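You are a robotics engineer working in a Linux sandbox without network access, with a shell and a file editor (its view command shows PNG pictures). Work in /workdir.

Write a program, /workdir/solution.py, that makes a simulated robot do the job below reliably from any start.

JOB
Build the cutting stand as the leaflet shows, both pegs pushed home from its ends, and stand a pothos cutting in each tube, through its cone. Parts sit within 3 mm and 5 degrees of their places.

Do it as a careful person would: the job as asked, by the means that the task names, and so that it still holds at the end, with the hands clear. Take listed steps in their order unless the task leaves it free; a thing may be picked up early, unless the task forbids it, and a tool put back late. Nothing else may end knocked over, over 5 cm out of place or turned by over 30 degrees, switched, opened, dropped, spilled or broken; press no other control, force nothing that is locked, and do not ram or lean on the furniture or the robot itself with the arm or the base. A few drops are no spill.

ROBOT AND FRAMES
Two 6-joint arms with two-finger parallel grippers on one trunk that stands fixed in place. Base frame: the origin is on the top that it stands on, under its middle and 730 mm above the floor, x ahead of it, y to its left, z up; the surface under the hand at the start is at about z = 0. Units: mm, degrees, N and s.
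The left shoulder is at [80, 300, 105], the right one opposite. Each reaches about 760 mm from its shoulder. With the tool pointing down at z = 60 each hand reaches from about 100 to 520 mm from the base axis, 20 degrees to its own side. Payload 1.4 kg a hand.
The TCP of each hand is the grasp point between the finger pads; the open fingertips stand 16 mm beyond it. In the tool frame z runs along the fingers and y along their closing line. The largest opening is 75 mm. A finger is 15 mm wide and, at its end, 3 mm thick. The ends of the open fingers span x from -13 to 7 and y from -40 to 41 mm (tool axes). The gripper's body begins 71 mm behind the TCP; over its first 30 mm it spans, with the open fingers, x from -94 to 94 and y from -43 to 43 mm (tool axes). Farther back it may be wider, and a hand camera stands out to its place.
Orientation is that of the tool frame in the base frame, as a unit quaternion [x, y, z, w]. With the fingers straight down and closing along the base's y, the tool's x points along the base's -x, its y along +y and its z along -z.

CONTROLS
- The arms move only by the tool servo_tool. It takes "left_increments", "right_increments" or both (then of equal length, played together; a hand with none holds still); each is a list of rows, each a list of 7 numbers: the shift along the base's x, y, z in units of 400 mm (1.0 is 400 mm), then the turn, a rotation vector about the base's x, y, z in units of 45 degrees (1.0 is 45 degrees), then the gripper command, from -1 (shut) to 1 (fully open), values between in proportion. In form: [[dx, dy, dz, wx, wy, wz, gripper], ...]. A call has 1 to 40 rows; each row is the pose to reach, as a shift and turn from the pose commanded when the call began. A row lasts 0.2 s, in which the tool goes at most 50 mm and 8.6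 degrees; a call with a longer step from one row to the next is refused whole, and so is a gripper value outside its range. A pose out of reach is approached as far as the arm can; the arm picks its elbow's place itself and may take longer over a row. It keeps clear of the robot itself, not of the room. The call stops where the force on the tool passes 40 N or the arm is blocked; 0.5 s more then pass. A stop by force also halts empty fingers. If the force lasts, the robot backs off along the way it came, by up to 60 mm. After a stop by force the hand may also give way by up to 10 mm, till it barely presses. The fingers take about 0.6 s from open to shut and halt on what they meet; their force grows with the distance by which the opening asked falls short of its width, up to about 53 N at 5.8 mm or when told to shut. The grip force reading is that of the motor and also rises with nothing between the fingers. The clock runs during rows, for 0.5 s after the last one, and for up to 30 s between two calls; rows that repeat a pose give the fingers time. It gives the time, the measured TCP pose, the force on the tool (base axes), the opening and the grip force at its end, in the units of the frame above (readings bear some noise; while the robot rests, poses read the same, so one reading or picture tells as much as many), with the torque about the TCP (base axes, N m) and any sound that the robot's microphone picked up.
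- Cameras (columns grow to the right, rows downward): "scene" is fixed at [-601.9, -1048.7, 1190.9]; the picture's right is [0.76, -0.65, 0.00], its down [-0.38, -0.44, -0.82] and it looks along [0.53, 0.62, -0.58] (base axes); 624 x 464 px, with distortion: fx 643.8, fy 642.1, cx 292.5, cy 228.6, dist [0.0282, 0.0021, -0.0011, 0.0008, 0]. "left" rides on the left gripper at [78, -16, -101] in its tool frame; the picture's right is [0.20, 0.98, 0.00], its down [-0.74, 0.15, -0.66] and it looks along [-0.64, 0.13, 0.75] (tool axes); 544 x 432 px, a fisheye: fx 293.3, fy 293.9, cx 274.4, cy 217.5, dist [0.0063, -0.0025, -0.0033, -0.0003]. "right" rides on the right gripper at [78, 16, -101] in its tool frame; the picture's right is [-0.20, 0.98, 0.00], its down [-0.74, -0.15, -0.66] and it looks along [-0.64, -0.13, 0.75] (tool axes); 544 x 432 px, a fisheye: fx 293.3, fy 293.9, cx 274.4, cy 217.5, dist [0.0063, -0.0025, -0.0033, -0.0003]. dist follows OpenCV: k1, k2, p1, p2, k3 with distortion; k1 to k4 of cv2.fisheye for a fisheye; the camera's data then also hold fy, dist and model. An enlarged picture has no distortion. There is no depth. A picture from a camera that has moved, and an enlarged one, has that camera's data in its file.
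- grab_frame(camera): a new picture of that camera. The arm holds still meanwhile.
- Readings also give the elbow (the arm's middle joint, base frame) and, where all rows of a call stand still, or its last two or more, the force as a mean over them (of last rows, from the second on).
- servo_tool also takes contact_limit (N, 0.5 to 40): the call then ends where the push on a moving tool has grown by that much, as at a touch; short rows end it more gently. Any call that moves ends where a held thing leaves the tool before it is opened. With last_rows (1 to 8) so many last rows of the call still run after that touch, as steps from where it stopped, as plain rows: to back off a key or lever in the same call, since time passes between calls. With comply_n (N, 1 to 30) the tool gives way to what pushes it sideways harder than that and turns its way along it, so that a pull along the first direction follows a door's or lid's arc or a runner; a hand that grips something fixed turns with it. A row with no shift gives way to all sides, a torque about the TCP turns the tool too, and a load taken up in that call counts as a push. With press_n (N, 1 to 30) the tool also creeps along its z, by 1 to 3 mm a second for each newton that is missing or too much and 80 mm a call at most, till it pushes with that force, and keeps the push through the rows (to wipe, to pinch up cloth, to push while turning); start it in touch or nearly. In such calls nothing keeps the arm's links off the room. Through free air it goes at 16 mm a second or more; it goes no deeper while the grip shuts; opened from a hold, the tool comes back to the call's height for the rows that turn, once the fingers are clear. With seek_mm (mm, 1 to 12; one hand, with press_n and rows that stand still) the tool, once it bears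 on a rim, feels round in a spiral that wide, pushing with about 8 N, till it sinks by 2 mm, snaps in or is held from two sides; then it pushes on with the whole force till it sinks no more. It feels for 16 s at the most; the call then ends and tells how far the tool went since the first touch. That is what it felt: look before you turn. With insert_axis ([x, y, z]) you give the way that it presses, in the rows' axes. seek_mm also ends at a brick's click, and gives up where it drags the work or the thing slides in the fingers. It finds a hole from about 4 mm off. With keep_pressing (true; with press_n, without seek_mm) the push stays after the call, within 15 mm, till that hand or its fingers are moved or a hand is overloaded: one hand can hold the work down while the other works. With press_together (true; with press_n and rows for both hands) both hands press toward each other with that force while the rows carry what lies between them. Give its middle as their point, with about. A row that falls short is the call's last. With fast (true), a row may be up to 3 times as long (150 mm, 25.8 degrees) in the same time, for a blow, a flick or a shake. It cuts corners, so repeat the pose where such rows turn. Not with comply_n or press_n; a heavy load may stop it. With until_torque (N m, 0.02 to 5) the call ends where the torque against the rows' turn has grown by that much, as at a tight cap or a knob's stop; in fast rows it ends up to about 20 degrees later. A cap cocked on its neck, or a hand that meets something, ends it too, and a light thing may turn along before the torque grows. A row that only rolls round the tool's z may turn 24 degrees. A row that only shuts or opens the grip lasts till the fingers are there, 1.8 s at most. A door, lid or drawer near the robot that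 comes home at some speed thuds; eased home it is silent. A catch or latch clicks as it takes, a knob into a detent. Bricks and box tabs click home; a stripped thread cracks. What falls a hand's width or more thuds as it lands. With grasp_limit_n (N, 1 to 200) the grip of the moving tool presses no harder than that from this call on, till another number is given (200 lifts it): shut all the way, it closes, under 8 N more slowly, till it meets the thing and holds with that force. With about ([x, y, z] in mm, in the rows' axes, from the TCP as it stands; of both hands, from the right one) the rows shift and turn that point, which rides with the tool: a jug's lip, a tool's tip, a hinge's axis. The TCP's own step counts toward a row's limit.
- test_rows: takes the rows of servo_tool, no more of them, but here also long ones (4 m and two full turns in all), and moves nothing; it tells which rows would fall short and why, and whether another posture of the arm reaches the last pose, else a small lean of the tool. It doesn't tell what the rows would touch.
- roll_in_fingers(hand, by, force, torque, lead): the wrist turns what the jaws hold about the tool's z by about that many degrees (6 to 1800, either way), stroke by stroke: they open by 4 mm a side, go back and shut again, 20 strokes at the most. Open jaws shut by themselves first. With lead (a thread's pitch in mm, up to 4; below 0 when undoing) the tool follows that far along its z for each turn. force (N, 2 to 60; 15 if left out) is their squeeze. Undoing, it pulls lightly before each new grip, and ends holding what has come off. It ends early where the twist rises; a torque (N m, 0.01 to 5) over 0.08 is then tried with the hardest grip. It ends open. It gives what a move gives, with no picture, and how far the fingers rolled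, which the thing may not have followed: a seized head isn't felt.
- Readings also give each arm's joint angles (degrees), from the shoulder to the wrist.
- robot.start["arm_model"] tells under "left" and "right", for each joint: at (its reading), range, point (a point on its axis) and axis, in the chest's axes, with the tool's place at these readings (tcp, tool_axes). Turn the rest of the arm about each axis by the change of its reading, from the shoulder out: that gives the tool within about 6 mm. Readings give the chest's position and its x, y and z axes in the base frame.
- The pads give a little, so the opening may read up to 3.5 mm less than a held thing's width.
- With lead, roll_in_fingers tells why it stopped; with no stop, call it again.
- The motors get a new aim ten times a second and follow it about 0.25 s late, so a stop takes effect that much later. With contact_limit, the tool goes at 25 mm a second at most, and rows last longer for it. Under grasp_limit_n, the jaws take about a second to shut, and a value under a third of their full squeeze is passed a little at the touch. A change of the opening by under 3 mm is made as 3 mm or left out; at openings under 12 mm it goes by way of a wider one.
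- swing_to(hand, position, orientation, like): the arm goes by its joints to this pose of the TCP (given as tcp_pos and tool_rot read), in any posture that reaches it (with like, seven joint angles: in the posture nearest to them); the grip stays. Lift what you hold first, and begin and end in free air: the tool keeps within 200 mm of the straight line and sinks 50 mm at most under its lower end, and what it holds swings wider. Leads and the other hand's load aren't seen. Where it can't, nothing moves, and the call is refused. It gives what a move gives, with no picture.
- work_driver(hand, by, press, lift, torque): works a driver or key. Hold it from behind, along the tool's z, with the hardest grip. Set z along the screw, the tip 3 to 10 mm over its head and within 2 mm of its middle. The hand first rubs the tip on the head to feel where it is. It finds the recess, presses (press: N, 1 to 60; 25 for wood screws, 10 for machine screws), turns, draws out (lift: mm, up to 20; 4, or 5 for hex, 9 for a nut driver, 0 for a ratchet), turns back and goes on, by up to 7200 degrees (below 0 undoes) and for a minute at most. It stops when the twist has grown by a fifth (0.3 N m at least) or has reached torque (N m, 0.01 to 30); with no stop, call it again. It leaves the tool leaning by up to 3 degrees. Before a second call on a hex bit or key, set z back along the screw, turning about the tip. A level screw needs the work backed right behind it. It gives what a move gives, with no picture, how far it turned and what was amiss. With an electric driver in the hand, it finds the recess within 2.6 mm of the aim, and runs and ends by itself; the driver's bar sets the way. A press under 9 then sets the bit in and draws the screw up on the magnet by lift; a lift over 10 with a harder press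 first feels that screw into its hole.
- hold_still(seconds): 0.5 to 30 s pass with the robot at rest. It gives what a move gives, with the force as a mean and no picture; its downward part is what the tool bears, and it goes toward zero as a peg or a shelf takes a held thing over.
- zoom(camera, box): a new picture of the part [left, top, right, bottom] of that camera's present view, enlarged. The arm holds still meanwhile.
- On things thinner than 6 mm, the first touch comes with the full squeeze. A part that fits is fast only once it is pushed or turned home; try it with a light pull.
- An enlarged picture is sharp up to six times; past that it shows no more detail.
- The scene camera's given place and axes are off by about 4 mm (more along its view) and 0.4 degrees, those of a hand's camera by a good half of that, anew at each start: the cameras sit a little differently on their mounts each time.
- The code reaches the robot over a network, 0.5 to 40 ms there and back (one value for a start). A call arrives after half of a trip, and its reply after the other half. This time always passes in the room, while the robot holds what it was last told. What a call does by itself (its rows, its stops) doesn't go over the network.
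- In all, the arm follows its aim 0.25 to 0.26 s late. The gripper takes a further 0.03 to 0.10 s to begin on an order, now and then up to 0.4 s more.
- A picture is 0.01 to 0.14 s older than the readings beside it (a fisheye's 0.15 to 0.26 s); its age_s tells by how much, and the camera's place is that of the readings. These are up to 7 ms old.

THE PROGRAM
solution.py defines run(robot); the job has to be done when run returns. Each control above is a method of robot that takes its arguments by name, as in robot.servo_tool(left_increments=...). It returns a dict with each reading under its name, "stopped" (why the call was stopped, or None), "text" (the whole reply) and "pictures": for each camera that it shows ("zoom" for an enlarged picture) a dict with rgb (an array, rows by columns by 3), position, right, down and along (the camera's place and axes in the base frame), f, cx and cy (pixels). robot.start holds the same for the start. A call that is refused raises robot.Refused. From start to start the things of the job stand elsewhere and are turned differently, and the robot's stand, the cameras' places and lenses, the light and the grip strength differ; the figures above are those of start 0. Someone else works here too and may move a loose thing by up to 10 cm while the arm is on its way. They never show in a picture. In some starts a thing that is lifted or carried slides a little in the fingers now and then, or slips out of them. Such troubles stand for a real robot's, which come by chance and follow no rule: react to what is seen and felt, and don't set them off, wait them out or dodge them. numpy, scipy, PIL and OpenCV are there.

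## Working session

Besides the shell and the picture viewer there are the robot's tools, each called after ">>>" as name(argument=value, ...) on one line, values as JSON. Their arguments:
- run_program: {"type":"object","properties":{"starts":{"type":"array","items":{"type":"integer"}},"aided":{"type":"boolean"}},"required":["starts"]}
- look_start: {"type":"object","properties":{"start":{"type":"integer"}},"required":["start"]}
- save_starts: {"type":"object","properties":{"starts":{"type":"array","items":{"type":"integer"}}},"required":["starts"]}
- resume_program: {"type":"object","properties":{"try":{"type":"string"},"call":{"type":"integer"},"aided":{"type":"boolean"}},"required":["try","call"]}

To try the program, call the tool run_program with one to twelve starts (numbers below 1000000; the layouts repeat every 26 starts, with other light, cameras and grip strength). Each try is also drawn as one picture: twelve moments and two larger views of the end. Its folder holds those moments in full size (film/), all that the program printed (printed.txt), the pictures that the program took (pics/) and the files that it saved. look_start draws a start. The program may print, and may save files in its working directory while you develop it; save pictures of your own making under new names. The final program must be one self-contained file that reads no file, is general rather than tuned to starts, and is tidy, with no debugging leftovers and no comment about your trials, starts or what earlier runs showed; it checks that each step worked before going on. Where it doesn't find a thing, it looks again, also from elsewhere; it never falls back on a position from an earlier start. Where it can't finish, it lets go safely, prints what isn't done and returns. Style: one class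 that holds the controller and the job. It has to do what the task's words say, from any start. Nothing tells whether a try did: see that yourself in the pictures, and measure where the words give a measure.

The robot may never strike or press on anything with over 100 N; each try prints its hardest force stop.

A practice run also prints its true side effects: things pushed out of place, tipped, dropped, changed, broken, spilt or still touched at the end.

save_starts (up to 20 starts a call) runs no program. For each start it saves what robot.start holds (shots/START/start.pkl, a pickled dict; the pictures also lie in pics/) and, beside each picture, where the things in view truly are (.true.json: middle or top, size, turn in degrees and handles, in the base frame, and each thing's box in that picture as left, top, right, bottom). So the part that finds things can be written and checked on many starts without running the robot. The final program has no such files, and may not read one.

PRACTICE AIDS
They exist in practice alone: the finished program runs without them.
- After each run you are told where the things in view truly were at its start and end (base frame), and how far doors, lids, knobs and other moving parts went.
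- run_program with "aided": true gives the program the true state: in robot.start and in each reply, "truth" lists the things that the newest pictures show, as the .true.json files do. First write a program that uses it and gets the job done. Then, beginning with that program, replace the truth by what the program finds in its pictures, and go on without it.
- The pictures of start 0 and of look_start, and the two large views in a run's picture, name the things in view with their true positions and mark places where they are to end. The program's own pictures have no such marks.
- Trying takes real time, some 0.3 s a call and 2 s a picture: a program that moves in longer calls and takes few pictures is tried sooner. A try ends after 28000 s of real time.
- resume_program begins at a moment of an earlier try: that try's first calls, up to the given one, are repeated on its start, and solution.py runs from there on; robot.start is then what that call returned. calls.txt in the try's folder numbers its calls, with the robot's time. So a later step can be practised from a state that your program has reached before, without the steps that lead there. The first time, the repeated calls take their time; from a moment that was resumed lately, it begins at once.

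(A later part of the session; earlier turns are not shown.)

```bash
cd /workdir; sed -n 520,960p core.py
```

```text
def sample(image, uv):
    u = uv.reshape(len(uv), -1, 2).astype(np.float32)
    out = cv2.remap(image, u, None, cv2.INTER_LINEAR, borderMode=cv2.BORDER_REPLICATE)
    return out.reshape(uv.shape[:-1] + image.shape[2:])


def shows(view, points, blockers):
    uv = pixels(view, apply(inverse(view.C), points))
    return (uv > 0).all(1) & (uv < view.size).all(1) & ~hidden(view.C[:3, 3], points, view.blockers + blockers)


def outline(form, eye):
    """A shape's edges with the sides of its round walls, for an eye in the shape's frame."""
    out = [form.edges]
    for W, (z0, r0, z1, r1) in form.walls:
        x, y, z = apply(inverse(W), eye)
        cosine = (r0 + (r1 - r0) * (z - z0) / (z1 - z0)) / max(np.hypot(x, y), 1e-6)
        if abs(cosine) < 0.95:
            for a in np.arctan2(y, x) + np.arccos(cosine) * np.array([-1, 1]):
                out.append(moved_edges(line((r0 * np.cos(a), r0 * np.sin(a), z0), (r1 * np.cos(a), r1 * np.sin(a), z1)), W))
    return np.vstack(out)


def visible_edges(view, form, T, blockers=(), gap=5):
    """Points on the visible edges, their pixels and normals, and how a move of the shape shifts them."""
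    M = inverse(view.C) @ T
    edges = outline(form, inverse(M)[:3, 3])
    X = apply(M, edges[:, :3])
    uv = pixels(view, X)
    tangent = pixels(view, X + 0.1 * edges[:, 3:] @ M[:3, :3].T) - uv
    inside = (X[:, 2] > 15) & (uv > 4).all(1) & (uv < view.size - 5).all(1)
    count = np.floor(np.cumsum(7 * norm(tangent) * inside) / gap)
    i = np.flatnonzero(inside & (np.diff(count, prepend=-1) > 0))
    i = i[~hidden(view.C[:3, 3], apply(T, edges[i, :3]), moved(form.opaque, T, -0.2) + list(blockers) + view.blockers)]
    points, X, normal = edges[i, :3], X[i], unit(tangent[i])[:, ::-1] * (1, -1)
    slope = view.f / X[:, 2:] * np.c_[normal, -(normal * X[:, :2]).sum(1) / X[:, 2]] @ M[:3, :3]
    return points, uv[i], normal, np.c_[slope, np.radians(np.cross(points, slope))]


def nearest_edges(view, uv, normal, reach):
    """How far along each normal the picture has an edge, and how clear it is."""
    steps = np.arange(-reach - 2, reach + 3)
    along = normal[:, ::-1] * (1, -1)
    colour = sample(view.image, uv[:, None, None] + steps[:, None, None] * normal[:, None, None]
                    + np.array([-2, 0, 2])[:, None] * along[:, None, None]).mean(2) / 64
    slope = (colour[:, 2:] - colour[:, :-2]) / 2
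    strength = np.sqrt(slope.mean(2) ** 2 + 2 * (slope[..., 0] - slope[..., 2]) ** 2) / (colour.mean((1, 2))[:, None] + 12)
    a, b, c = strength[:, :-2], strength[:, 1:-1], strength[:, 2:]
    steps = steps[2:-2]
    merit = np.where((b >= a) & (b > c) & (b > 0.012), np.minimum(b, 0.06) ** 0.5 * np.exp(-(steps / (0.8 * reach)) ** 2), 0)
    best = np.arange(len(uv)), merit.argmax(1)
    a, b, c = a[best], b[best], c[best]
    return steps[best[1]] + 0.5 * (a - c) / np.minimum(a - 2 * b + c, -1e-9), np.where(merit[best] > 0, np.minimum(b / 0.03, 1), 0)


def fit(views, form, T, expected, spread, blockers=(), reaches=(9, 6, 4, 3, 2, 2)):
    """Moves a shape from T until its edges lie on those of the pictures; spread holds it near the expected pose."""
    result = Record(T=T, share=0.0, count=0, information=np.zeros((6, 6)))
    for reach in reaches:
        rows = []
        for view in views:
            _, uv, normal, J = visible_edges(view, form, T, blockers)
            if len(uv):
                rows.append(np.c_[J, np.transpose(nearest_edges(view, uv, normal, reach))])
        if not rows:
            return result
        rows = np.vstack(rows)
        J, offset, clear = rows[:, :6], rows[:, 6], rows[:, 7]
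        strayed, step = untwist(inverse(expected) @ T), np.zeros(6)
        prior = np.diag(max(1, len(rows) / len(views) / 12) / np.array(spread, float) ** 2)
        for scale in (0.6, 0.36, 0.24, 0.18):
            weight = clear / (1 + ((offset - J @ step) / max(scale * reach, 0.4)) ** 2) ** 2
            information = J.T @ (J * weight[:, None])
            step = np.linalg.solve(information + prior, J.T @ (weight * offset) - prior @ strayed)
        T = T @ twist(step)
    good = (abs(offset - J @ step) < 1) & (clear > 0)
    return Record(T=T, share=good.mean(), count=int(good.sum()), information=information)


def edge_maps(view, tolerance):
    """For each of eight directions, how well an edge of that direction shows near each pixel."""
    light, warmth, _ = cv2.split(cv2.GaussianBlur(tones(view), (0, 0), 0.7))
    channels = [light, 2 * warmth]
    slopes = [(cv2.Sobel(c, -1, 1, 0) / 8, cv2.Sobel(c, -1, 0, 1) / 8) for c in channels]
    size = 2 * int(tolerance / 2) + 1
    maps = []
    for a in np.arange(8) * np.pi / 8:
        c, s = float(np.cos(a)), float(np.sin(a))
        m = cv2.magnitude(*[x * c + y * s for x, y in slopes]) - 1.5 * cv2.magnitude(*[y * c - x * s for x, y in slopes])
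        m = cv2.GaussianBlur(cv2.dilate(np.clip((m - 0.005) / 0.03, 0, 1), np.ones((size, size))), (0, 0), tolerance / 2)
        maps.append(m - 0.7 * cv2.blur(m, (8 * size + 1, 8 * size + 1)))
    return np.array(maps)


def match(view, form, T, poses, tolerance, blockers=()):
    """How well the edges of a shape, as seen at T, suit the picture at each of the poses."""
    points, _, normal, _ = visible_edges(view, form, T, blockers)
    if not len(points):
        return np.zeros(len(poses))
    pick = slice(None, None, len(points) // 120 + 1)
    direction = np.round(np.arctan2(normal[pick, 1], normal[pick, 0]) / np.pi * 8).astype(int) % 8
    uv = np.round(pixels(view, apply(inverse(view.C) @ poses, points[pick]))).astype(int)
    inside = (uv >= 0).all(2) & (uv < view.size).all(2)
    uv = np.clip(uv, 0, view.size - 1)
    return (edge_maps(view, tolerance)[direction, uv[..., 1], uv[..., 0]] * inside).mean(1)


def best_fit(views, form, expected, poses, scores, spread, blockers=()):
    """Fits a shape from the expected pose and from the best few others, one of which has to suit clearly better to be taken."""
    best, scores = fit(views, form, expected, expected, spread, blockers), scores.copy()
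    marks, bar = corners(form.solids)[::3], best.share + 0.06
    scores[norm(apply(poses, marks) - apply(best.T, marks)).max(1) < 2] = -9
    for _ in range(3):
        if best.share > 0.85:
            break
        T = poses[scores.argmax()]
        found = fit(views, form, T, T @ twist(untwist(inverse(T) @ expected).clip(np.negative(spread), spread)), spread, blockers)
        if found.share > bar:
            best, bar = found, found.share
        scores[norm(apply(poses, marks) - apply(T, marks)).max(1) < 4] = -9
    return best


def locate(views, form, T, doubt, spread, blockers=()):
    """Finds a shape that may be shifted and turned on its level by about doubt mm."""
    reach, step = norm(corners(form.solids)[:, :2]).max(), max(doubt / 7, 0.5)
    turns = span(min(np.degrees(doubt / reach), 12), np.degrees(1.5 * step / reach)) if len(form.yaws) > 1 else (0,)
    poses = T @ flat(*grid(span(doubt, step), span(doubt, step), turns).T)
    scores = sum((match(v, form, T, poses, max(3, step * v.f / norm(v.C[:3, 3] - T[:3, 3])), blockers) for v in views), np.zeros(len(poses)))
    return best_fit(views, form, T, poses, scores, spread, blockers)


def locate_held(view, form, tool, grip, doubt, blockers):
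    """Finds a shape that may have slid and turned between the fingers by about doubt mm; gives its pose in the tool frame."""
    held, step = joined([(form, grip)]), doubt / 7
    x, z, angle = grid(span(doubt, step), span(doubt, step), span(doubt, step * 1.4)).T
    poses = tool @ shift(x, 0, z) @ turn('y', angle)
    found = best_fit([view], held, tool, poses, match(view, held, tool, poses, max(3, step * view.f / 150), blockers), SLIDING, blockers)
    found.T = inverse(tool) @ found.T @ grip
    return found


# ---------------------------------------------------------------- maps
# A map shows a level plane from above, put together from many views; rows run along x, columns along y.

TABLE = (np.array([0, -960]), np.array([800, 880]))
CELL = 2.0


def onto_plane(view, image, z, region):
    scale = image.shape[1] / view.size[0]
    centre = (view.centre + 0.5) * scale - 0.5
    M = inverse(view.C) @ shift(*region[0], z)
    H = np.array([[view.f * scale, 0, centre[0]], [0, view.f * scale, centre[1]], [0, 0, 1]]) @ (M[:3, [1, 0, 3]] * (CELL, CELL, 1))
    size = ((region[1] - region[0]) / CELL).astype(int)
    return cv2.warpPerspective(image, H, (size[1], size[0]), flags=cv2.INTER_LINEAR | cv2.WARP_INVERSE_MAP)


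def coarse_rays(view):
    """The lines of sight through every eighth pixel, and the shape of their picture."""
    rows, columns = view.size[::-1] // 8
    uv = (grid(np.arange(rows), np.arange(columns))[:, ::-1] + 0.5) * view.size[0] / columns
    return unit(np.c_[(uv - view.centre) / view.f, np.ones(len(uv))] @ view.C[:3, :3].T), (rows, columns)


def trust(view, z, blockers):
    """A small picture of how well each part of a view shows the plane."""
    eye, (rays, size) = view.C[:3, 3], coarse_rays(view)
    steep = np.maximum(-rays[:, 2], 1e-3)
    length = (eye[2] - z) / steep
    weight = steep / (1 + (length / view.f / 1.2) ** 3) * (steep > 0.2) * ~hidden(eye, eye + rays * length[:, None], view.blockers + blockers)
    return cv2.erode(weight.reshape(size).astype(np.float32), np.ones((3, 3)), borderType=cv2.BORDER_CONSTANT, borderValue=0)


def overhead(views, z, region, blockers):
    """The mean tones on a plane, its edges as vectors of twice their angle, and how well it was seen."""
    total, weights = 0, 1e-4
    for view in views:
        weight = onto_plane(view, trust(view, z, blockers), z, region)
        tone = onto_plane(view, tones(view), z, region)
        gx, gy = (cv2.Sobel(tone[..., :2], -1, *order) / 8 for order in ((0, 1), (1, 0)))
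        xx, yy, xy = (product[..., 0] + product[..., 1] for product in (gx * gx, gy * gy, gx * gy))
        power = xx + yy + 0.025 ** 2
        total = total + weight[..., None] * cv2.merge([*cv2.split(tone), (xx - yy) / power, 2 * xy / power])
        weights = weights + weight
    total /= weights[..., None]
    total[weights < 2e-3, :3] = np.median(total[weights >= 2e-3, :3], 0) if (weights >= 2e-3).any() else 0
    return total


def spot(views, form, region, count, blockers, base=0.0):
    """The likeliest poses of a shape that stands at the height base, each with its score."""
    chart = overhead(views, base + form.level, region, blockers)
    reach = norm(corners(form.solids)[:, :2]).max()
    step = CELL * (2 if reach > 60 else 1)
    chart = cv2.resize(chart, None, fx=CELL / step, fy=CELL / step, interpolation=cv2.INTER_AREA)
    offsets = span(reach + 14, step)
    cells = grid(offsets, offsets, (form.level - 1,))
    rim = form.edges[(abs(form.edges[:, 2] - form.level) < 1.5) & (abs(form.edges[:, 5]) < 0.1)]
    scores, yaws = np.zeros(chart.shape[:2], np.float32), np.zeros(chart.shape[:2])
    for yaw in form.yaws:
        index = np.round((apply(turn('z', yaw), rim[:, :3])[:, :2] - offsets[0]) / step).astype(int)
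        kernel = np.zeros((len(offsets),) * 2, complex)
        np.add.at(kernel, tuple(index.T), -np.exp(2j * np.radians(yaw)) * (rim[:, 3] + 1j * rim[:, 4]) ** 2 / len(rim))
        score = cv2.filter2D(chart[..., 3], -1, kernel.real) + cv2.filter2D(chart[..., 4], -1, kernel.imag)
        if form.tint:
            depth = np.min([distance(s, cells) for s in moved(form.solids, turn('z', yaw))], 0).reshape(kernel.shape)
            inner, outer = depth < 0, (depth > 3) & (depth < 14)
            contrast = cv2.filter2D(chart[..., :3] @ np.float32(form.tint), -1, inner / inner.sum() - outer / outer.sum())
            score = (score + 0.1) * np.clip(contrast / np.dot(form.tint, form.tint), 0, 1.2)
        yaws[score > scores] = yaw
        scores = np.maximum(scores, score)
    places = grid(*[np.arange(n) for n in scores.shape]) * step + region[0] + (step - CELL) / 2
    scores, found = scores.ravel(), []
    for _ in range(count):
        i = scores.argmax()
        found.append((flat(*places[i], yaws.flat[i]) @ shift(z=base), scores[i]))
        scores[norm(places - places[i]) < min(1.5 * reach, 50)] = 0
    return found


# ---------------------------------------------------------------- cuttings

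# Marks on a cutting that look green, with their weights; those below zero lie just beside it.
CUTTING_MARKS = np.vstack([
    grid((0,), (0,), np.linspace(2, STEM, 16), (1,)), [(0, 8, 171, 1), (0, 0, -5, -1), (0, 0, -10, -0.5), (0, -3, 174, -0.5)],
    np.c_[apply(LEAF, grid((-14, 0, 14), (0,), (8, 17, 26, 35))), np.full(12, 0.5)],
    np.c_[apply(LEAF, [(0, 0, 52)]), 1]])


def green_maps(views, blockers, printed):
    """For each view, how green its pixels are and how far they see. Printed things have green of their own."""
    out = []
    for view in views:
        eye, (rays, size) = view.C[:3, 3], coarse_rays(view)
        depth = 1000 * free_share(eye, eye + 1000 * rays, view.blockers + blockers)
        depth[hidden(eye, eye + 1000 * rays, printed) | (eye[2] + 1000 * rays[:, 2] > 0)] = 0
        depth = cv2.resize(cv2.erode(depth.reshape(size).astype(np.float32), np.ones((3, 3))), tuple(view.size), interpolation=cv2.INTER_NEAREST)
        out.append(cv2.merge([np.clip(10 * tones(view)[..., 2] - 0.4, 0, 1) * (depth > 0), depth]))
    return out


def softened(chart, blur, grow=3):
    return cv2.merge([cv2.GaussianBlur(cv2.dilate(chart[..., 0], np.ones((grow, grow))), (0, 0), blur), chart[..., 1]])


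def greenness(views, maps, poses):
    """How well a cutting at each of the poses suits the views."""
    points, green, weight = apply(poses, CUTTING_MARKS[:, :3]), 0.1, 0.3
    for view, chart in zip(views, maps):
        X = apply(inverse(view.C), points)
        found = cv2.remap(chart, pixels(view, X).astype(np.float32), None, cv2.INTER_LINEAR)
        seen = found[..., 1] > norm(X)
        green, weight = green + found[..., 0] * seen, weight + seen
    return green / weight @ CUTTING_MARKS[:, 3] / CUTTING_MARKS[:, 3].clip(0).sum()


def fit_cutting(views, maps, T, pivot, spread, rng, lying=False):
    """Shifts a cutting and turns it about a pivot, by about the spread, to where it suits the views best."""
    doubt = max(spread[:3])
    mean, scatter, cutting = np.zeros(6), np.diag(np.array(spread, float)) ** 2, inverse(pivot) @ T
    for blur in (doubt, doubt / 2, 1.0):
        soft = [softened(m, blur * v.f / norm(v.C[:3, 3] - T[:3, 3]), 1) for v, m in zip(views, maps)]
        for _ in range(7):
            steps = rng.multivariate_normal(mean, scatter, 300)
            poses = pivot @ twist(steps) @ cutting
            lowest = apply(poses, CUTTING_OUTLINE)[..., 2].min(1)
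            scores = greenness(views, soft, poses) - 0.002 * norm(steps / spread) ** 2 * (not lying)
            best = steps[np.argsort(scores + lying * (0.01 * lowest.clip(max=0) - 0.001 * lowest.clip(0, 25)))[-30:]]
            mean, scatter = best.mean(0), 0.4 * scatter + 0.8 * np.cov(best.T)
    T = pivot @ twist(mean) @ cutting
    return T, greenness(views, [softened(m, 0.3) for m in maps], T[None])[0]


def fit_lying_cutting(views, maps, T, doubt, rng):
    T, score = fit_cutting(views, maps, T, T @ shift(z=STEM / 2), doubt * np.array([1, 1, 1, 0.6, 0.6, 3]), rng, True)
    return shift(z=max(2.7 - apply(T, CUTTING_OUTLINE[:2])[:, 2].min(), 0)) @ T, score


def stem_guesses(view, chart):
    """Poses for a cutting along each thin green line of a view."""
    size = int(11 * view.f / (1.3 * view.C[2, 3])) | 1
    mask = (chart[..., 0] > 0.5).astype(np.uint8)
    leaves = cv2.dilate(cv2.morphologyEx(mask, cv2.MORPH_OPEN, np.ones((size, size))), np.ones((size, size)))
    lines = cv2.HoughLinesP(mask & ~leaves, 1, np.pi / 360, 4 * size, minLineLength=5 * size, maxLineGap=2 * size)
    kept, heights = [], grid((3, 12, 25, 45, 60, 80, 100), (3, 12, 24, 40, 55))
    for ends in sorted([] if lines is None else lines.reshape(-1, 2, 2), key=lambda e: -norm(e[1] - e[0])):
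        if all(abs(np.linalg.det([unit(k[1] - k[0]), ends.mean(0) - k[0]])) > size for k in kept):
            kept.append(ends)
    out = []
    for ends in kept + [k[::-1] for k in kept]:
        rays = np.c_[(ends - view.centre) / view.f, (1, 1)] @ view.C[:3, :3].T
        points = view.C[:3, 3] + rays * ((heights - view.C[2, 3]) / rays[:, 2])[..., None]
        way = unit(points[:, 1] - points[:, 0])
        along = turn('z', np.degrees(np.arctan2(way[:, 1], way[:, 0]))) @ turn('y', np.degrees(np.arccos(way[:, 2])))
        poses = np.vstack([shift(*points[:, 0].T) @ along, shift(*points[:, 1].T) @ along @ shift(z=-STEM)])
        poses = (poses[:, None] @ turn('z', np.arange(0, 360, 30))).reshape(-1, 4, 4)
        out.append(poses[apply(poses, CUTTING_OUTLINE)[..., 2].min(1) > -12])
    return out


def spot_cuttings(views, maps, region, count, rng):
    """The likeliest poses of lying cuttings, each with its score."""
    soft = [softened(m, 2) for m in maps]
    guesses = [poses[greenness(views, soft, poses).argmax()] for v, m in zip(views, maps) for poses in stem_guesses(v, m)]
    guesses = np.array([T for T in guesses if ((T[:2, 3] > region[0] - 80) & (T[:2, 3] < region[1] + 80)).all()])
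    found = []
    for _ in range(count if len(guesses) else 0):
        order = np.argsort(-greenness(views, soft, guesses))[:3]
        found.append(max((fit_lying_cutting(views, maps, guesses[i], 4, rng) for i in order), key=lambda result: result[1]))
        for view, *charts in zip(views, maps, soft):
            erase_cutting(view, charts, found[-1][0])
    return found


def erase_cutting(view, charts, T):
    """Takes the green of a cutting that is accounted for out of a view's maps."""
    X = apply(inverse(view.C) @ T, CUTTING_OUTLINE)
    if (X[:, 2] > 30).all():
        uv, mask = pixels(view, X).astype(np.int32), np.zeros(view.size[::-1], np.uint8)
        cv2.fillPoly(mask, [uv[2:]], 1)
        cv2.polylines(mask, [uv], False, 1, int(11 * view.f / X[:, 2].mean()) + 1)
        for chart in charts:
            chart[..., 0] *= 1 - mask


#CLASS
class Builder:
    def __init__(self, robot):
        self.robot = robot
        self.reply = robot.start
        self.rng = np.random.default_rng(0)
        self.lenses = robot.start['pictures']
        self.arms = {}
        for hand, side in SIDE.items():
            arm = self.arms[hand] = Record(
                nominal=shift(60, 300 * side), errors=ERROR_MEAN.copy(), spring=np.zeros(6), play=0.0,
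                opening=FULL_OPENING, asked=FULL_OPENING, held=None, grip=None, read=None)
            arm.foot = arm.nominal
            arm.read = self.read_joints(hand)
            arm.mount = inverse(frames(arm.nominal, arm.read)[-1]) @ camera_pose(self.lenses[hand])
        self.scene_pose = camera_pose(self.lenses['scene'])
        self.things, self.serial, self.board = [], 0, None
        self.unknown = [box((400, 0, 55), (1200, 2400, 110)),
                        moved([box((150, 0, 150), (300, 2400, 300))], shift(x=425) @ turn('y', 30))[0]]
        self.room = POLE + [moved(WALL, shift(x=705))[0]]

    # ------------------------------------------------------------ where the arms are

    def read_joints(self, hand):
        """The motors' angles, sharpened by the finer reading of the TCP."""
        q, side, foot = self.reply[hand + '_joint angles'], -SIDE[hand], self.arms[hand].nominal
        a = np.array([side * q[0], q[1], q[3], q[4], side * (q[5] - 90), side * q[6]])
        places = frames(foot, a + 0.01 * np.eye(7, 6, -1))[-1][:, :3, 3]
        J = (places[1:] - places[0]).T / 0.01
        return a + np.linalg.solve(J.T @ J + 2 * np.eye(6), J.T @ (self.reply[hand + '_tcp_pos'] - places[0]))

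    def joints(self, hand):
        """The true angles of the links."""
        arm = self.arms[hand]
        return arm.read + joint_errors(arm.errors, arm.read, self.payload(hand)) + np.eye(6)[0] * arm.play * arm.errors[PLAY]

    def payload(self, hand):
        held = self.arms[hand].held
        return WEIGHTS.get(held.kind, 0.0) if held else 0.0

    def tool(self, hand, a=None):
        return frames(self.arms[hand].foot, self.joints(hand) if a is None else a)[-1]

    def camera(self, hand, a=None):
        arm = self.arms[hand]
        return self.tool(hand, a) @ arm.mount @ twist(arm.errors[MOUNT])

    def solve(self, hand, T):
        return joints_for(self.arms[hand].foot, T)

    def slack(self, hand, a):
        """Degrees left to the nearest joint limit or to the stretched arm; negative beyond reach."""
        a = a - self.arms[hand].errors[ZEROS]
        return np.nan_to_num(np.minimum(np.minimum(a - LOW, HIGH - a).min(-1), (a[..., 2] - 22) / 2), nan=-99)

    def arm_solids(self, hand, camera=True, a=None, opening=None):
        links = frames(self.arms[hand].foot, self.joints(hand) if a is None else a)
        bodies = LINKS + [hand_solids(hand, opening or self.arms[hand].opening, camera)]
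        return [s for body, T in zip(bodies, links) for s in moved(body, T)]

    # ------------------------------------------------------------ where the things are

    def add(self, kind, T, host=None):
        self.serial += 1
        self.things.append(Record(serial=self.serial, kind=kind, T=T, host=host, seat=None, views=None, moves=0, mishaps=0))
        return self.things[-1]

    def put(self, thing, T):
        """Notes a new pose for a thing and for all that sits in it."""
        for other in self.things:
            if other.host is thing:
                other.T = T @ inverse(thing.T) @ other.T
        thing.T = T

    def solids(self, things):
        return [s for t in things for s in moved(SHAPES[t.kind].solids, t.T)]

    def blockers(self, *without):
        return [s for t in self.things if t not in without for s in moved(SHAPES[t.kind].opaque, t.T, -0.6)]

    def obstacles(self, hand, without=(), other_posture=None):
        things = [t for t in self.things if t is not self.arms[hand].held and t not in without]
        return self.room + self.unknown + self.solids(things) + moved(self.arm_solids(OTHER[hand], a=other_posture), np.eye(4), 8)

    # ------------------------------------------------------------ keeping clear

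    def clearance(self, hand, a, obstacles, opening=None, load=None, floor=0.0, far=40.0):
        """For each posture, the least gap between the arm with its load and the table, the obstacles or itself."""
        if len(a) > 300:
            return np.concatenate([self.clearance(hand, half, obstacles, opening, load, floor, far) for half in np.array_split(a, 2)])
        if not len(a):
            return np.zeros(0)
        arm = self.arms[hand]
        links = frames(arm.foot, a)
        tip = hand_balls(hand, arm.opening if opening is None else opening)
        tip = tip if load is None else np.vstack([tip, load])
        bodies = LINK_BALLS[1:] + [tip]
        points = np.concatenate([apply(T, b[:, :3]) for T, b in zip(links[1:], bodies)], 1)
        radii = np.concatenate([b[:, 3] for b in bodies])
        gaps = np.minimum(points[..., 2] - radii - floor, far)
        for T, link in zip(links[:3], LINKS):
            local = apply(inverse(T) @ links[-1], tip[:, :3]).reshape(-1, 3)
            gap = np.min([distance(s, local) for s in link], 0).reshape(len(a), -1) - tip[:, 3] - 6
            gap[:, (tip[:, 2] < -90) & (tip[:, 0] < 0) & (link is LINKS[2])] = far
            gaps[:, -len(tip):] = np.minimum(gaps[:, -len(tip):], gap)
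        gaps, points, radii = gaps.ravel(), points.reshape(-1, 3), np.tile(radii, len(a))
        x, y, z = np.ascontiguousarray(points.T)
        reach = radii + far
        for s in obstacles:
            (cx, cy, cz), (ex, ey, ez) = s.T[:3, 3], abs(s.T[:3, :3]) @ s.half
            i = np.flatnonzero(abs(y - cy) < ey + reach)
            i = i[(abs(z[i] - cz) < ez + reach[i]) & (abs(x[i] - cx) < ex + reach[i])]
            if len(i):
                gaps[i] = np.minimum(gaps[i], distance(s, points[i]) - radii[i])
```

```bash
cd /workdir; sed -n 960,1400p core.py
```

```text
                gaps[i] = np.minimum(gaps[i], distance(s, points[i]) - radii[i])
        return gaps.reshape(len(a), -1).min(1)

    def load(self, hand):
        arm = self.arms[hand]
        return balls(moved(SHAPES[arm.held.kind].solids, arm.grip), 9) if arm.held else None

    def travel_of(self, hand, a):
        """The length of each step of a chain of postures, at the part of the hand that goes farthest."""
        marks = apply(self.tool(hand, a), [(0, 0, 16), (90, 0, -105), (-95, 0, -170)])
        return norm(np.diff(marks, axis=0)).max(1)

    def between(self, hand, a, b, step=14):
        length = self.travel_of(hand, np.linspace(a, b, 6)).sum()
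        return np.linspace(a, b, int(length / step) + 2)

    def rising(self, hand, a, height):
        """Postures that take the TCP straight up, the hand leaning outward only as far as the joints ask."""
        T, out, lean = self.tool(hand, a), [a], 0.0
        sideways = turn('z', a[0])
        for z in np.arange(10, height + 9.9, 10):
            leans = lean + np.arange(0, 9)
            poses = shift(*T[:3, 3]) @ shift(z=z) @ sideways @ turn('y', -leans) @ inverse(sideways) @ shift(*-T[:3, 3]) @ T
            options = self.solve(hand, poses)
            fine = np.flatnonzero(self.slack(hand, options) >= min(5, self.slack(hand, a) - 0.5))
            if not len(fine):
                break
            lean = leans[fine[0]]
            out.append(options[fine[0]])
        return np.array(out)

    def find_way(self, hand, goal):
        """A chain of postures to the goal, clear of everything known, and its gaps; None if there is no way."""
        start, obstacles, load = self.joints(hand), self.obstacles(hand), self.load(hand)
        ends = self.clearance(hand, np.array([start, goal]), obstacles, load=load)
        if ends[1] < 1:
            return None
        ups = [self.rising(hand, a, 160) for a in (start, goal)]

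        def drawn_in(a, share):
            return a + share * (np.array([a[0], -15, 68, 68, 0, a[5]]) - a)

        def routes():
            yield [start, goal]
            for i, j in ((0, 5), (5, 0), (5, 5), (10, 10), (16, 16)):
                yield [*ups[0][:i + 1:2], *ups[1][:j + 1:2][::-1]]
            for s, t in ((0.3, 0.3), (0.6, 0.6), (1, 0.4), (0.4, 1), (1, 1)):
                yield [start, drawn_in(start, s), drawn_in(goal, t), goal]
            for _ in range(40):
                first, last = (up[:self.rng.integers(1, 18):2] for up in ups)
                vias = [drawn_in(a, self.rng.uniform(0.1, 1)) + self.rng.normal(size=6) * (12, 10, 10, 15, 20, 30) for a in (first[-1], last[-1])]
                yield [*first, *np.clip(vias, LOW + (8, 8, 35, 8, 8, 8), HIGH - 8), *last[::-1]]

        for margin, slope in ((30, 0.25), (14, 0.06)):
            for route in routes():
                a = np.vstack([start] + [self.between(hand, p, q)[1:] for p, q in zip(route, route[1:])])
                gone = np.r_[0, np.cumsum(self.travel_of(hand, a))]
                need = np.minimum(margin, np.minimum(ends[0] - 2 + slope * gone, ends[1] - 2 + slope * (gone[-1] - gone)))
                if (self.clearance(hand, a[1::4], obstacles, load=load) >= need[1::4]).all():
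                    gaps = self.clearance(hand, a, obstacles, load=load)
                    if (gaps >= need).all():
                        return a[1:], gaps[1:]
        return None

    # ------------------------------------------------------------ moving

    def command(self, hand, aims, **options):
        """Sends aims, given as motor angles, one a row; arm.spring is how far the last aim leads the motors."""
        arm = self.arms[hand]
        chain = np.vstack([arm.read + arm.spring, np.clip(aims, LOW - 1, HIGH + 1)])
        poses = frames(arm.nominal, chain)[-1]
        steps = untwist(inverse(poses[:-1]) @ poses[1:])
        counts = np.maximum(norm(steps[:, :3]) / 47, norm(steps[:, 3:]) / 8.2).astype(int) + 1
        chain = np.vstack([np.linspace(a, b, n + 1)[1:] for a, b, n in zip(chain, chain[1:], counts)])
        for k in range(0, len(chain), 40):
            aims = chain[k:k + 40]
            start, poses = frames(arm.nominal, arm.read + arm.spring)[-1], frames(arm.nominal, aims)[-1]
            rows = np.c_[(poses - start)[:, :3, 3] / 400, untwist(poses @ inverse(start))[:, 3:] / 45, np.full(len(aims), 2 * arm.asked / FULL_OPENING - 1)]
            self.take_reply(self.robot.servo_tool(**{hand + '_increments': rows.tolist()}, **options))
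            stopped = self.reply['stopped']
            arm.spring = np.zeros(6) if stopped else aims[-1] - arm.read
            if stopped:
                raise RuntimeError(f'the {hand} arm was stopped: {stopped}')

    def take_reply(self, reply):
        self.reply = reply
        for hand, arm in self.arms.items():
            before, arm.read = arm.read, self.read_joints(hand)
            arm.spring = arm.spring + before - arm.read
            arm.play = np.clip(arm.play - (arm.read[0] - before[0]) / arm.errors[PLAY], -1, 1)
            arm.opening = reply[hand + '_grip_width']
            if arm.held:
                arm.held.T = self.tool(hand) @ arm.grip

    def motor_angles(self, hand, a):
        return a - joint_errors(self.arms[hand].errors, a, self.payload(hand))

    def follow(self, hand, postures, speed):
        """Goes through a chain of postures, easing in and out, with the aims ahead by the friction."""
        arm = self.arms[hand]
        postures = np.vstack([self.joints(hand), postures])
        turns = norm(untwist(inverse(self.tool(hand, postures[:-1])) @ self.tool(hand, postures[1:]))[:, 3:])
        clock = np.r_[0, np.cumsum(np.maximum(self.travel_of(hand, postures) / speed, turns / 26) + 1e-6)]
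        count = int(clock[-1] / 0.2) + 3
        pace = np.minimum(np.minimum(np.arange(1, count + 1), np.arange(count, 0, -1)), 3)
        times = np.r_[0, np.cumsum(pace)] / pace.sum() * clock[-1]
        a = self.motor_angles(hand, np.array([np.interp(times, clock, column) for column in postures.T]).T)
        lead, aims = np.clip(arm.spring, -FRICTION, FRICTION), []
        for last, now in zip(a, a[1:]):
            lead = np.clip(lead + 3 * (now - last), -0.8 * FRICTION, 0.8 * FRICTION)
            aims.append(now + lead)
        self.command(hand, np.array(aims))

    def go(self, hand, goal):
        """Goes to a posture, slowly where the way is narrow."""
        way = self.find_way(hand, goal)
        if way:
            self.follow(hand, way[0], np.clip(5 * way[1], 45, 190))
        return bool(way)

    def reach(self, hand, poses):
        a = self.solve(hand, poses)
        if np.isnan(a).any():
            raise RuntimeError(f'the {hand} arm cannot reach that far')
        return a

    def glide(self, hand, T, speed=35):
        """Takes the tool to a pose on the straight way."""
        here = self.tool(hand)
        step = untwist(inverse(here) @ T)
        shares = np.linspace(0, 1, int(max(norm(step[:3]) / 4, norm(step[3:]) / 2)) + 2)[1:, None]
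        self.follow(hand, self.reach(hand, here @ twist(shares * step)), speed)

    def wiggle(self, hand, postures, strengths=GENTLE):
        """Goes through postures, one a row, with a shake that overcomes the friction of the joints and of a tight fit."""
        shake = (strengths * (-1) ** np.arange(len(strengths)))[:, None] * SHAKE
        self.command(hand, self.motor_angles(hand, postures) + shake)
        self.arms[hand].play = 0.0

    def pressing(self, hand, poses, point, force):
        """The postures to aim at, so that the tool stays at these poses while a point of it presses with a force."""
        a = self.reach(hand, poses)
        levers = np.stack([apply(self.tool(hand, a + d), point) - apply(poses, point) for d in 0.01 * np.eye(6)], -2) / np.radians(10)
        return a + GIVE * (levers * np.asarray(force)[..., None, :]).sum(-1)

    def settle(self, hand, T, tolerance=1.2, points=((0, 0, 0),), tries=3):
        """Shakes the joints free of their friction, in free air, until these points of the tool are where the pose puts them."""
        arm = self.arms[hand]
        for _ in range(tries):
            self.wiggle(hand, self.reach(hand, T), FADING)
            arm.spring *= np.interp(abs(arm.spring), (0.2, 0.8), (0.65, 0.15))
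            if norm(apply(self.tool(hand), points) - apply(T, points)).max() < tolerance:
                return True
        return False

    def set_fingers(self, hand, opening, **options):
        arm = self.arms[hand]
        arm.asked = opening
        self.command(hand, np.tile(arm.read + arm.spring, (4, 1)), **options)

    def park(self, hand):
        return abs(self.joints(hand) - parked(hand)).max() < 4 or self.go(hand, parked(hand))

    # ------------------------------------------------------------ looking

    def look(self, camera, points=None, pad=10, frame=None):
        """An enlarged picture that holds the points."""
        lens = self.lenses[camera]
        size = np.array(lens['rgb'].shape[1::-1])
        C = self.scene_pose if camera == 'scene' else self.camera(camera)
        if frame is None:
            uv = lens_pixels(lens, apply(inverse(C), points))
            low, high = np.clip(uv.min(0) - pad, 0, size - 60), np.clip(uv.max(0) + pad, 60, size)
            grow = np.maximum(130 - (high - low), 0) / 2
            frame = np.r_[np.maximum(low - grow, 0), np.minimum(high + grow, size)]
        reply = self.robot.zoom(camera=camera, box=[int(v) for v in frame])
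        blockers = [s for hand in SIDE for s in moved(self.arm_solids(hand, hand != camera), np.eye(4), 1 if hand == camera else 5)]
        return make_view(reply['pictures']['zoom'], C, blockers + POLE)

    def in_sight(self, hand, a, points, blockers=(), frame=(15, 15, 529, 417)):
        """For each posture, which of the points the hand's camera would see."""
        arm = self.arms[hand]
        tool, C = self.tool(hand, a), self.camera(hand, a)
        uv = lens_pixels(self.lenses[hand], apply(inverse(C), points))
        seen = (uv > frame[:2]).all(-1) & (uv < frame[2:]).all(-1)
        local = apply(inverse(tool), points).reshape(-1, 3)
        seen &= ~hidden(arm.mount[:3, 3], local, hand_solids(hand, arm.opening, False)).reshape(seen.shape)
        links = frames(arm.foot, a)
        for k in np.flatnonzero(seen.any(1)) if blockers else ():
            body = moved(LINKS[0], links[0][k]) + moved(LINKS[1][:1], links[1][k])
            seen[k, seen[k]] = ~hidden(C[k, :3, 3], points[seen[k]], body + blockers)
        return seen

    def tour(self, hand, postures):
        """Goes to each of the postures in turn, the nearest first, and rests there."""
        if postures:
            self.park(OTHER[hand])
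        while postures:
            here = self.joints(hand)
            if self.go(hand, postures.pop(int(np.argmin([abs(a - here).max() for a in postures])))):
                self.take_reply(self.robot.hold_still(seconds=0.5))
                yield

    def scan(self, region, count, views):
        """So many more views that each spot of a region has been seen from above, and several times."""
        spots = grid(np.arange(max(region[0][0], 60), min(region[1][0], 730), 45),
                     np.arange(max(region[0][1], -820), min(region[1][1], 830), 45), (0, 100))

        def quality(C):
            sight = spots - C[..., None, :3, 3]
            return np.clip(-1.4 * unit(sight)[..., 2] - 0.2, 0, 1) * np.clip(450 / norm(sight), 0, 1)

        blockers, options, worth = POLE + self.blockers(), [], []
        for hand in SIDE:
            a = self.rng.uniform((-110, -45, 40, 20, -80, -140), (110, 50, 150, 130, 80, 140), (4000, 6)).clip(LOW + 5, HIGH - 5)
            a = a[(self.tool(hand, a)[:, 2, 3] > 150) & (self.camera(hand, a)[:, 2, 2] < -0.5)][:700]
            a = a[self.clearance(hand, a, self.obstacles(hand, other_posture=parked(OTHER[hand]))) > 30]
            options += [(hand, posture) for posture in a]
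            worth.append(self.in_sight(hand, a, spots, blockers, WIDE) * quality(self.camera(hand, a)))
        worth, chosen = np.vstack(worth), []
        seen = sum((shows(v, spots, blockers) * quality(v.C) for v in views), np.zeros(len(spots)))
        for _ in range(count):
            chosen.append((worth @ 0.15 ** seen).argmax())
            seen += worth[chosen[-1]]
            worth[chosen[-1]] = 0
        return [self.look(hand, frame=WIDE) for hand in SIDE
                for _ in self.tour(hand, [options[i][1] for i in chosen if options[i][0] == hand])]

    def close_views(self, hand, points, count, blockers, steep=50, near=170):
        """Close views of the points from different sides."""
        arm, middle, n = self.arms[hand], points.mean(0), 12000
        uniform = self.rng.uniform
        eye = shift(*middle) @ turn('z', uniform(0, 360, n)) @ turn('y', uniform(0, 90, n)) @ shift(z=uniform(near, near + 260, n))
        C = eye @ turn('x', 180) @ turn('z', uniform(0, 360, n)) @ turn('x', uniform(-32, -5, n)) @ turn('y', uniform(-28, 28, n))
        a = self.solve(hand, C @ inverse(arm.mount @ twist(arm.errors[MOUNT])))
        sight = C[:, :3, 3] - middle
        cost = norm(sight) / 100 + abs(np.degrees(np.arcsin(unit(sight)[:, 2])) - steep) / 15 + abs(a - self.joints(hand)).max(1) / 100
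        i = np.flatnonzero((self.slack(hand, a) > 4) & (self.tool(hand, a)[:, 2, 3] > 70))
        i = i[np.argsort(cost[i])[:700]]
        i = i[self.clearance(hand, a[i], self.obstacles(hand, other_posture=parked(OTHER[hand]))) > 30][:300]
        cost, chosen = cost[i] + 6 * (1 - self.in_sight(hand, a[i], points, blockers + POLE).mean(1)), []
        for _ in range(min(count, len(i))):
            chosen.append(i[cost.argmin()])
            cost = cost + 1.5 / (0.05 + norm(unit(sight[i]) - unit(sight[chosen[-1]]))) ** 1.5
        return [self.look(hand, points) for _ in self.tour(hand, list(a[chosen]))]

    # ------------------------------------------------------------ calibration

    def board_in_camera(self, hand, errors, read, play, board):
        arm = self.arms[hand]
        a = read + joint_errors(errors, read) + np.eye(6)[0] * play[..., None] * errors[PLAY]
        return inverse(frames(arm.nominal @ twist(errors[FOOT]), a)[-1] @ arm.mount @ twist(errors[MOUNT])) @ board

    def calibration_postures(self, hand, board, count):
        """Postures with the board in sight that together tell the most about the arm's errors."""
        arm = self.arms[hand]
        toward = np.degrees(np.arctan2(*(board - arm.nominal)[1::-1, 3]))
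        a = self.rng.uniform((toward - 65, -35, 30, -30, -70, -105), (toward + 65, 65, 135, 80, 70, 105), (6000, 6))
        a = a[(self.tool(hand, a)[:, 2, 3] > 140) & (self.tool(hand, a)[:, 0, 3] > 60)]
        marks = apply(board, grid(span(200, 100), (-48, 48), (24,)))
        a = a[self.in_sight(hand, a, marks).mean(1) > 0.75][:400]
        a = a[self.clearance(hand, a, self.obstacles(hand, other_posture=parked(OTHER[hand]))) > 30]
        seen = self.board_in_camera(hand, arm.errors, a, np.zeros(len(a)), board)
        J = np.stack([untwist(inverse(seen) @ self.board_in_camera(hand, arm.errors + d, a, np.zeros(len(a)), board))
                      for d in np.diag(ERROR_SPREAD) * 0.01], -1) * 100
        J /= np.array([0.4, 0.4, 0.6, 0.3, 0.1, 0.1])[:, None] * (0.3 + norm(seen[:, :3, 3]) / 400)[:, None, None]
        chosen, known = [], np.eye(len(ERROR_SPREAD))
        for _ in range(min(count, len(a))):
            gain = np.linalg.slogdet(np.eye(6) + J @ np.linalg.inv(known) @ np.swapaxes(J, 1, 2))[1]
            gain[chosen] = -9
            chosen.append(gain.argmax())
            known = known + J[chosen[-1]].T @ J[chosen[-1]]
        return list(a[chosen])

    def sight_board(self, hand, board, doubt):
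        """Measures the board from where the hand's camera is, whose aim may be off by doubt degrees."""
        arm, form = self.arms[hand], SHAPES['board']
        view = self.look(hand, apply(board, corners(form.solids)), 10 + 4 * doubt)
        turns = grid(*[span(doubt, max(doubt / 8, 0.5))] * 3)
        poses = view.C @ twist(np.c_[0 * turns, turns]) @ inverse(view.C) @ board
        found = best_fit([view], form, board, poses, match(view, form, board, poses, 6), (40, 40, 40, 15, 15, 15))
        if found.share < 0.7 or found.count < 80:
            return None
        doubts = np.linalg.inv(found.information / 0.5 ** 2 + 1e-4 * np.eye(6)) + np.diag([0.2, 0.2, 0.2, 0.25, 0.04, 0.04]) ** 2
        return Record(hand=hand, read=arm.read, play=arm.play, seen=inverse(view.C) @ found.T,
                      weight=np.linalg.cholesky(np.linalg.inv(doubts)).T)

    def adjust(self, sightings, guess):
        """Finds both arms' errors and the board's place from all sightings of the board."""
        n = len(ERROR_MEAN)
        spread = np.r_[ERROR_SPREAD, ERROR_SPREAD, 12, 12, 2]
        mean = np.r_[ERROR_MEAN, ERROR_MEAN, guess[:2, 3], yaw_of(guess)]
        groups = [(k, hand, {key: np.array([getattr(s, key) for s in sightings if s.hand == hand]) for key in ('read', 'play', 'seen', 'weight')})
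                  for k, hand in enumerate(SIDE) if any(s.hand == hand for s in sightings)]

        def misses(x):
            return np.concatenate([(g['weight'] @ untwist(inverse(g['seen']) @ self.board_in_camera(
                hand, x[k * n:k * n + n], g['read'], g['play'], flat(*x[-3:])))[..., None])[..., 0] for k, hand, g in groups])

        x = mean.copy()
        for scale in (100, 12, 5, 4):
            miss = misses(x)
            J = np.stack([(misses(x + d) - miss).ravel() for d in np.diag(spread) * 0.01], -1) * 100
            weight = np.repeat(1 / (1 + (norm(miss) / scale) ** 2), 6)
            x += spread * np.linalg.solve(J.T @ (J * weight[:, None]) + np.eye(len(x)), -J.T @ (weight * miss.ravel()) - (x - mean) / spread)
        for k, arm in enumerate(self.arms.values()):
            arm.errors = x[k * n:k * n + n]
            arm.foot = arm.nominal @ twist(arm.errors[FOOT])
        return flat(*x[-3:])

    def calibrate(self, guess):
        sightings, board = [], guess
        for hand in SIDE:
            mine = 0
            for _ in self.tour(hand, self.calibration_postures(hand, board, 12)):
                sighting = self.sight_board(hand, board, 7 if mine < 3 else 3)
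                if sighting:
                    sightings.append(sighting)
                    mine += 1
                    if mine in (3, 6):
                        board = self.adjust(sightings, guess)
            if mine < 5:
                raise RuntimeError(f'the {hand} camera could not find the base board')
        return self.adjust(sightings, guess)

    # ------------------------------------------------------------ finding things

    def first_sight_of_board(self):
        """The board as the scene camera shows it; the arm on its side bows aside in case it hides the board."""
        views, form = [], SHAPES['board']
        hand = 'left' if self.scene_pose[1, 3] > 0 else 'right'
        self.park(OTHER[hand])
        for posture in (parked(hand), (95 * SIDE[hand], 25, 60, 60, 0, 0), (50 * SIDE[hand], 30, 60, 45, 0, 0)):
            self.go(hand, np.array(posture, float))
            views += [self.look('scene', grid((200, 580), (y - 230, y + 230), (0, 30)), 0) for y in (-300, 0, 300)]
            guesses = [(score, locate(views, form, T, 8, (8, 8, 8, 0.4, 0.4, 3))) for T, score in spot(views, form, TABLE, 4, [])]
            score, found = max(guesses, key=lambda guess: guess[0] * guess[1].share)
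            if score > 0.55 and found.share > 0.7:
                break
        return flat(*found.T[:2, 3], yaw_of(found.T))

    def missing(self, kind):
        return INVENTORY[kind][0] - sum(t.kind == kind for t in self.things)

    def greens(self, views, wanted=None):
        """The green in the views, without that of the known cuttings other than the wanted one."""
        cuttings = [t for t in self.things if t.kind == 'cutting']
        printed = [s for t in self.things if t.kind in ('leaflet', 'carton') for s in moved(SHAPES[t.kind].solids[:1], t.T, 3)]
        maps = green_maps(views, self.blockers(*cuttings), printed)
        for thing in cuttings:
            for view, chart in zip(views, maps) if thing is not wanted else ():
                erase_cutting(view, [chart], thing.T)
        return maps

    def sightings(self, kind, views, region, count):
        """The poses of things of a kind that the views show and that are not known yet."""
        (_, least_score, least_share), form, poses = INVENTORY[kind], SHAPES[kind], []
        if kind == 'cutting':
            return [T for T, score in spot_cuttings(views, self.greens(views), region, count, self.rng) if score > least_score]
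        for T, score in spot(views, form, region, count + 4, self.blockers()):
            middle, known = apply(T, form.solids[0].T[None, :3, 3]), [s for P in poses for s in moved(form.solids, P)]
            if len(poses) < count and score > least_score and all(distance(s, middle) > 5 for s in self.solids(self.things) + known):
                blockers = self.blockers()
                best = sorted(views, key=lambda v: -len(visible_edges(v, form, T, blockers)[0]))[:6]
                found = locate(best, form, T, 12 if kind in ('leaflet', 'carton') else 5, STANDING, blockers)
                if 0.6 * least_share < found.share < least_share:
                    points = corners(moved(form.solids, found.T))
                    found = locate(self.close_views(nearer_hand(points), points, 3, blockers), form, found.T, 4, STANDING, blockers)
                if found.share > least_share:
                    poses.append(found.T)
        return poses

    def take_stock(self):
        """Looks over the table, from ever new sides, until nothing is missing."""
        views = []
        for count in (30, 10, 10):
            views += self.scan(TABLE, count, views)
            for kind in filter(self.missing, INVENTORY):
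                for T in self.sightings(kind, views, TABLE, self.missing(kind)):
                    thing = self.add(kind, T)
                    for content, offset in IN_RACK if kind == 'rack' else ():
                        self.add(content, T @ offset, thing)
            if not self.missing('leaflet') and not self.missing('carton'):
                self.unknown = self.unknown[:1]
            if not any(map(self.missing, INVENTORY)):
                break

    def survey(self):
        for hand in SIDE:
            self.follow(hand, self.rising(hand, self.joints(hand), 130)[1:], 100)
        self.board = self.add('board', self.calibrate(self.first_sight_of_board()))
        self.take_stock()
        self.unknown = self.unknown[1:]
        self.room = POLE + moved(WALL, shift(x=max(705, corners(self.solids(self.things))[:, 0].max())))

    # ------------------------------------------------------------ planning

    def access(self, hand, thing, part, stations, turns, usable, hosts, ignored=()):
        """For each grip: what it costs to hold the thing, best turned, at all stations; and the open hand's way from the first."""
        grip, turned = grid(np.flatnonzero(usable), np.arange(len(turns))).T
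        local = turns[turned] @ part.grips[grip]
        poses = stations[0] @ local
        others = self.obstacles(hand, [thing, *hosts, *ignored], parked(OTHER[hand]))
        fingers = hand_balls(hand, part.opening)

        def cost_at(poses):
            _, first, back = np.unique(poses.reshape(-1, 16).round(1) + 0, axis=0, return_index=True, return_inverse=True)
            a = self.solve(hand, poses[first])
            slack, cost = self.slack(hand, a), np.full(len(a), np.inf)
            low = apply(poses[first], fingers[:, :3])[..., 2].min(1)
            i = np.flatnonzero((slack > 1.5) & (low > -0.3))
            near = self.clearance(hand, a[i], self.solids(hosts), part.opening, floor=-1.5, far=6)
            i, near = i[near > 1], near[near > 1]
            gap = self.clearance(hand, a[i], others, part.opening, floor=-20, far=20)
            cost[i] = np.where(gap > -2, 150 / np.maximum(gap + 5, 1) ** 2 + 1.5 / near + 8 / slack[i] + 0.01 * abs(a[i, 4]), np.inf)
            return cost[back.ravel()]

        def clear_of_thing(local):
            points = apply(local, fingers[:, :3]).reshape(-1, 3)
            gaps = np.min([distance(s, points) for s in SHAPES[thing.kind].solids], 0)
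            return (gaps.reshape(len(local), -1) - fingers[:, 3]).min(1) > 1

        cost = np.zeros(len(poses))
        for station in stations:
            i = np.flatnonzero(np.isfinite(cost))
            cost[i] = np.maximum(cost[i], cost_at(station @ local[i])) if len(i) else 0
        best, ways = np.full(len(poses), np.inf), np.zeros((len(poses), 3))
        for upward, length, extra in ((0, HOVER, 0), (0.5, HOVER, 0.1), (1, HOVER, 0.2), (0, 28, 2), (0.5, 28, 2), (1, 28, 2)):
            way = length * unit(upward * np.eye(3)[2] - (1 - upward) * poses[:, :3, 2])
            total = np.where(best > cost + extra + 1, cost + extra, np.inf)
            for share in (1, 0.6, 0.3, 0):
                i = np.flatnonzero(np.isfinite(total))
                if len(i):
                    away = shift(*(share * way[i]).T) @ poses[i]
                    clear = clear_of_thing(inverse(stations[0] @ turns[turned[i]]) @ away)
                    total[i] += np.where(clear, cost_at(away) / 5 if share else 0, np.inf)
            ways[total < best], best = way[total < best], np.minimum(best, total)
        best += min(thing.mishaps, 3) * self.rng.uniform(0, 1, len(best))
        out = Record(cost=np.full(len(usable), np.inf), turn=np.zeros((len(usable), 4, 4)), way=np.zeros((len(usable), 3)), stations=stations)
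        order = np.argsort(-best)
        out.cost[grip[order]], out.turn[grip[order]], out.way[grip[order]] = best[order], turns[turned[order]], ways[order]
```

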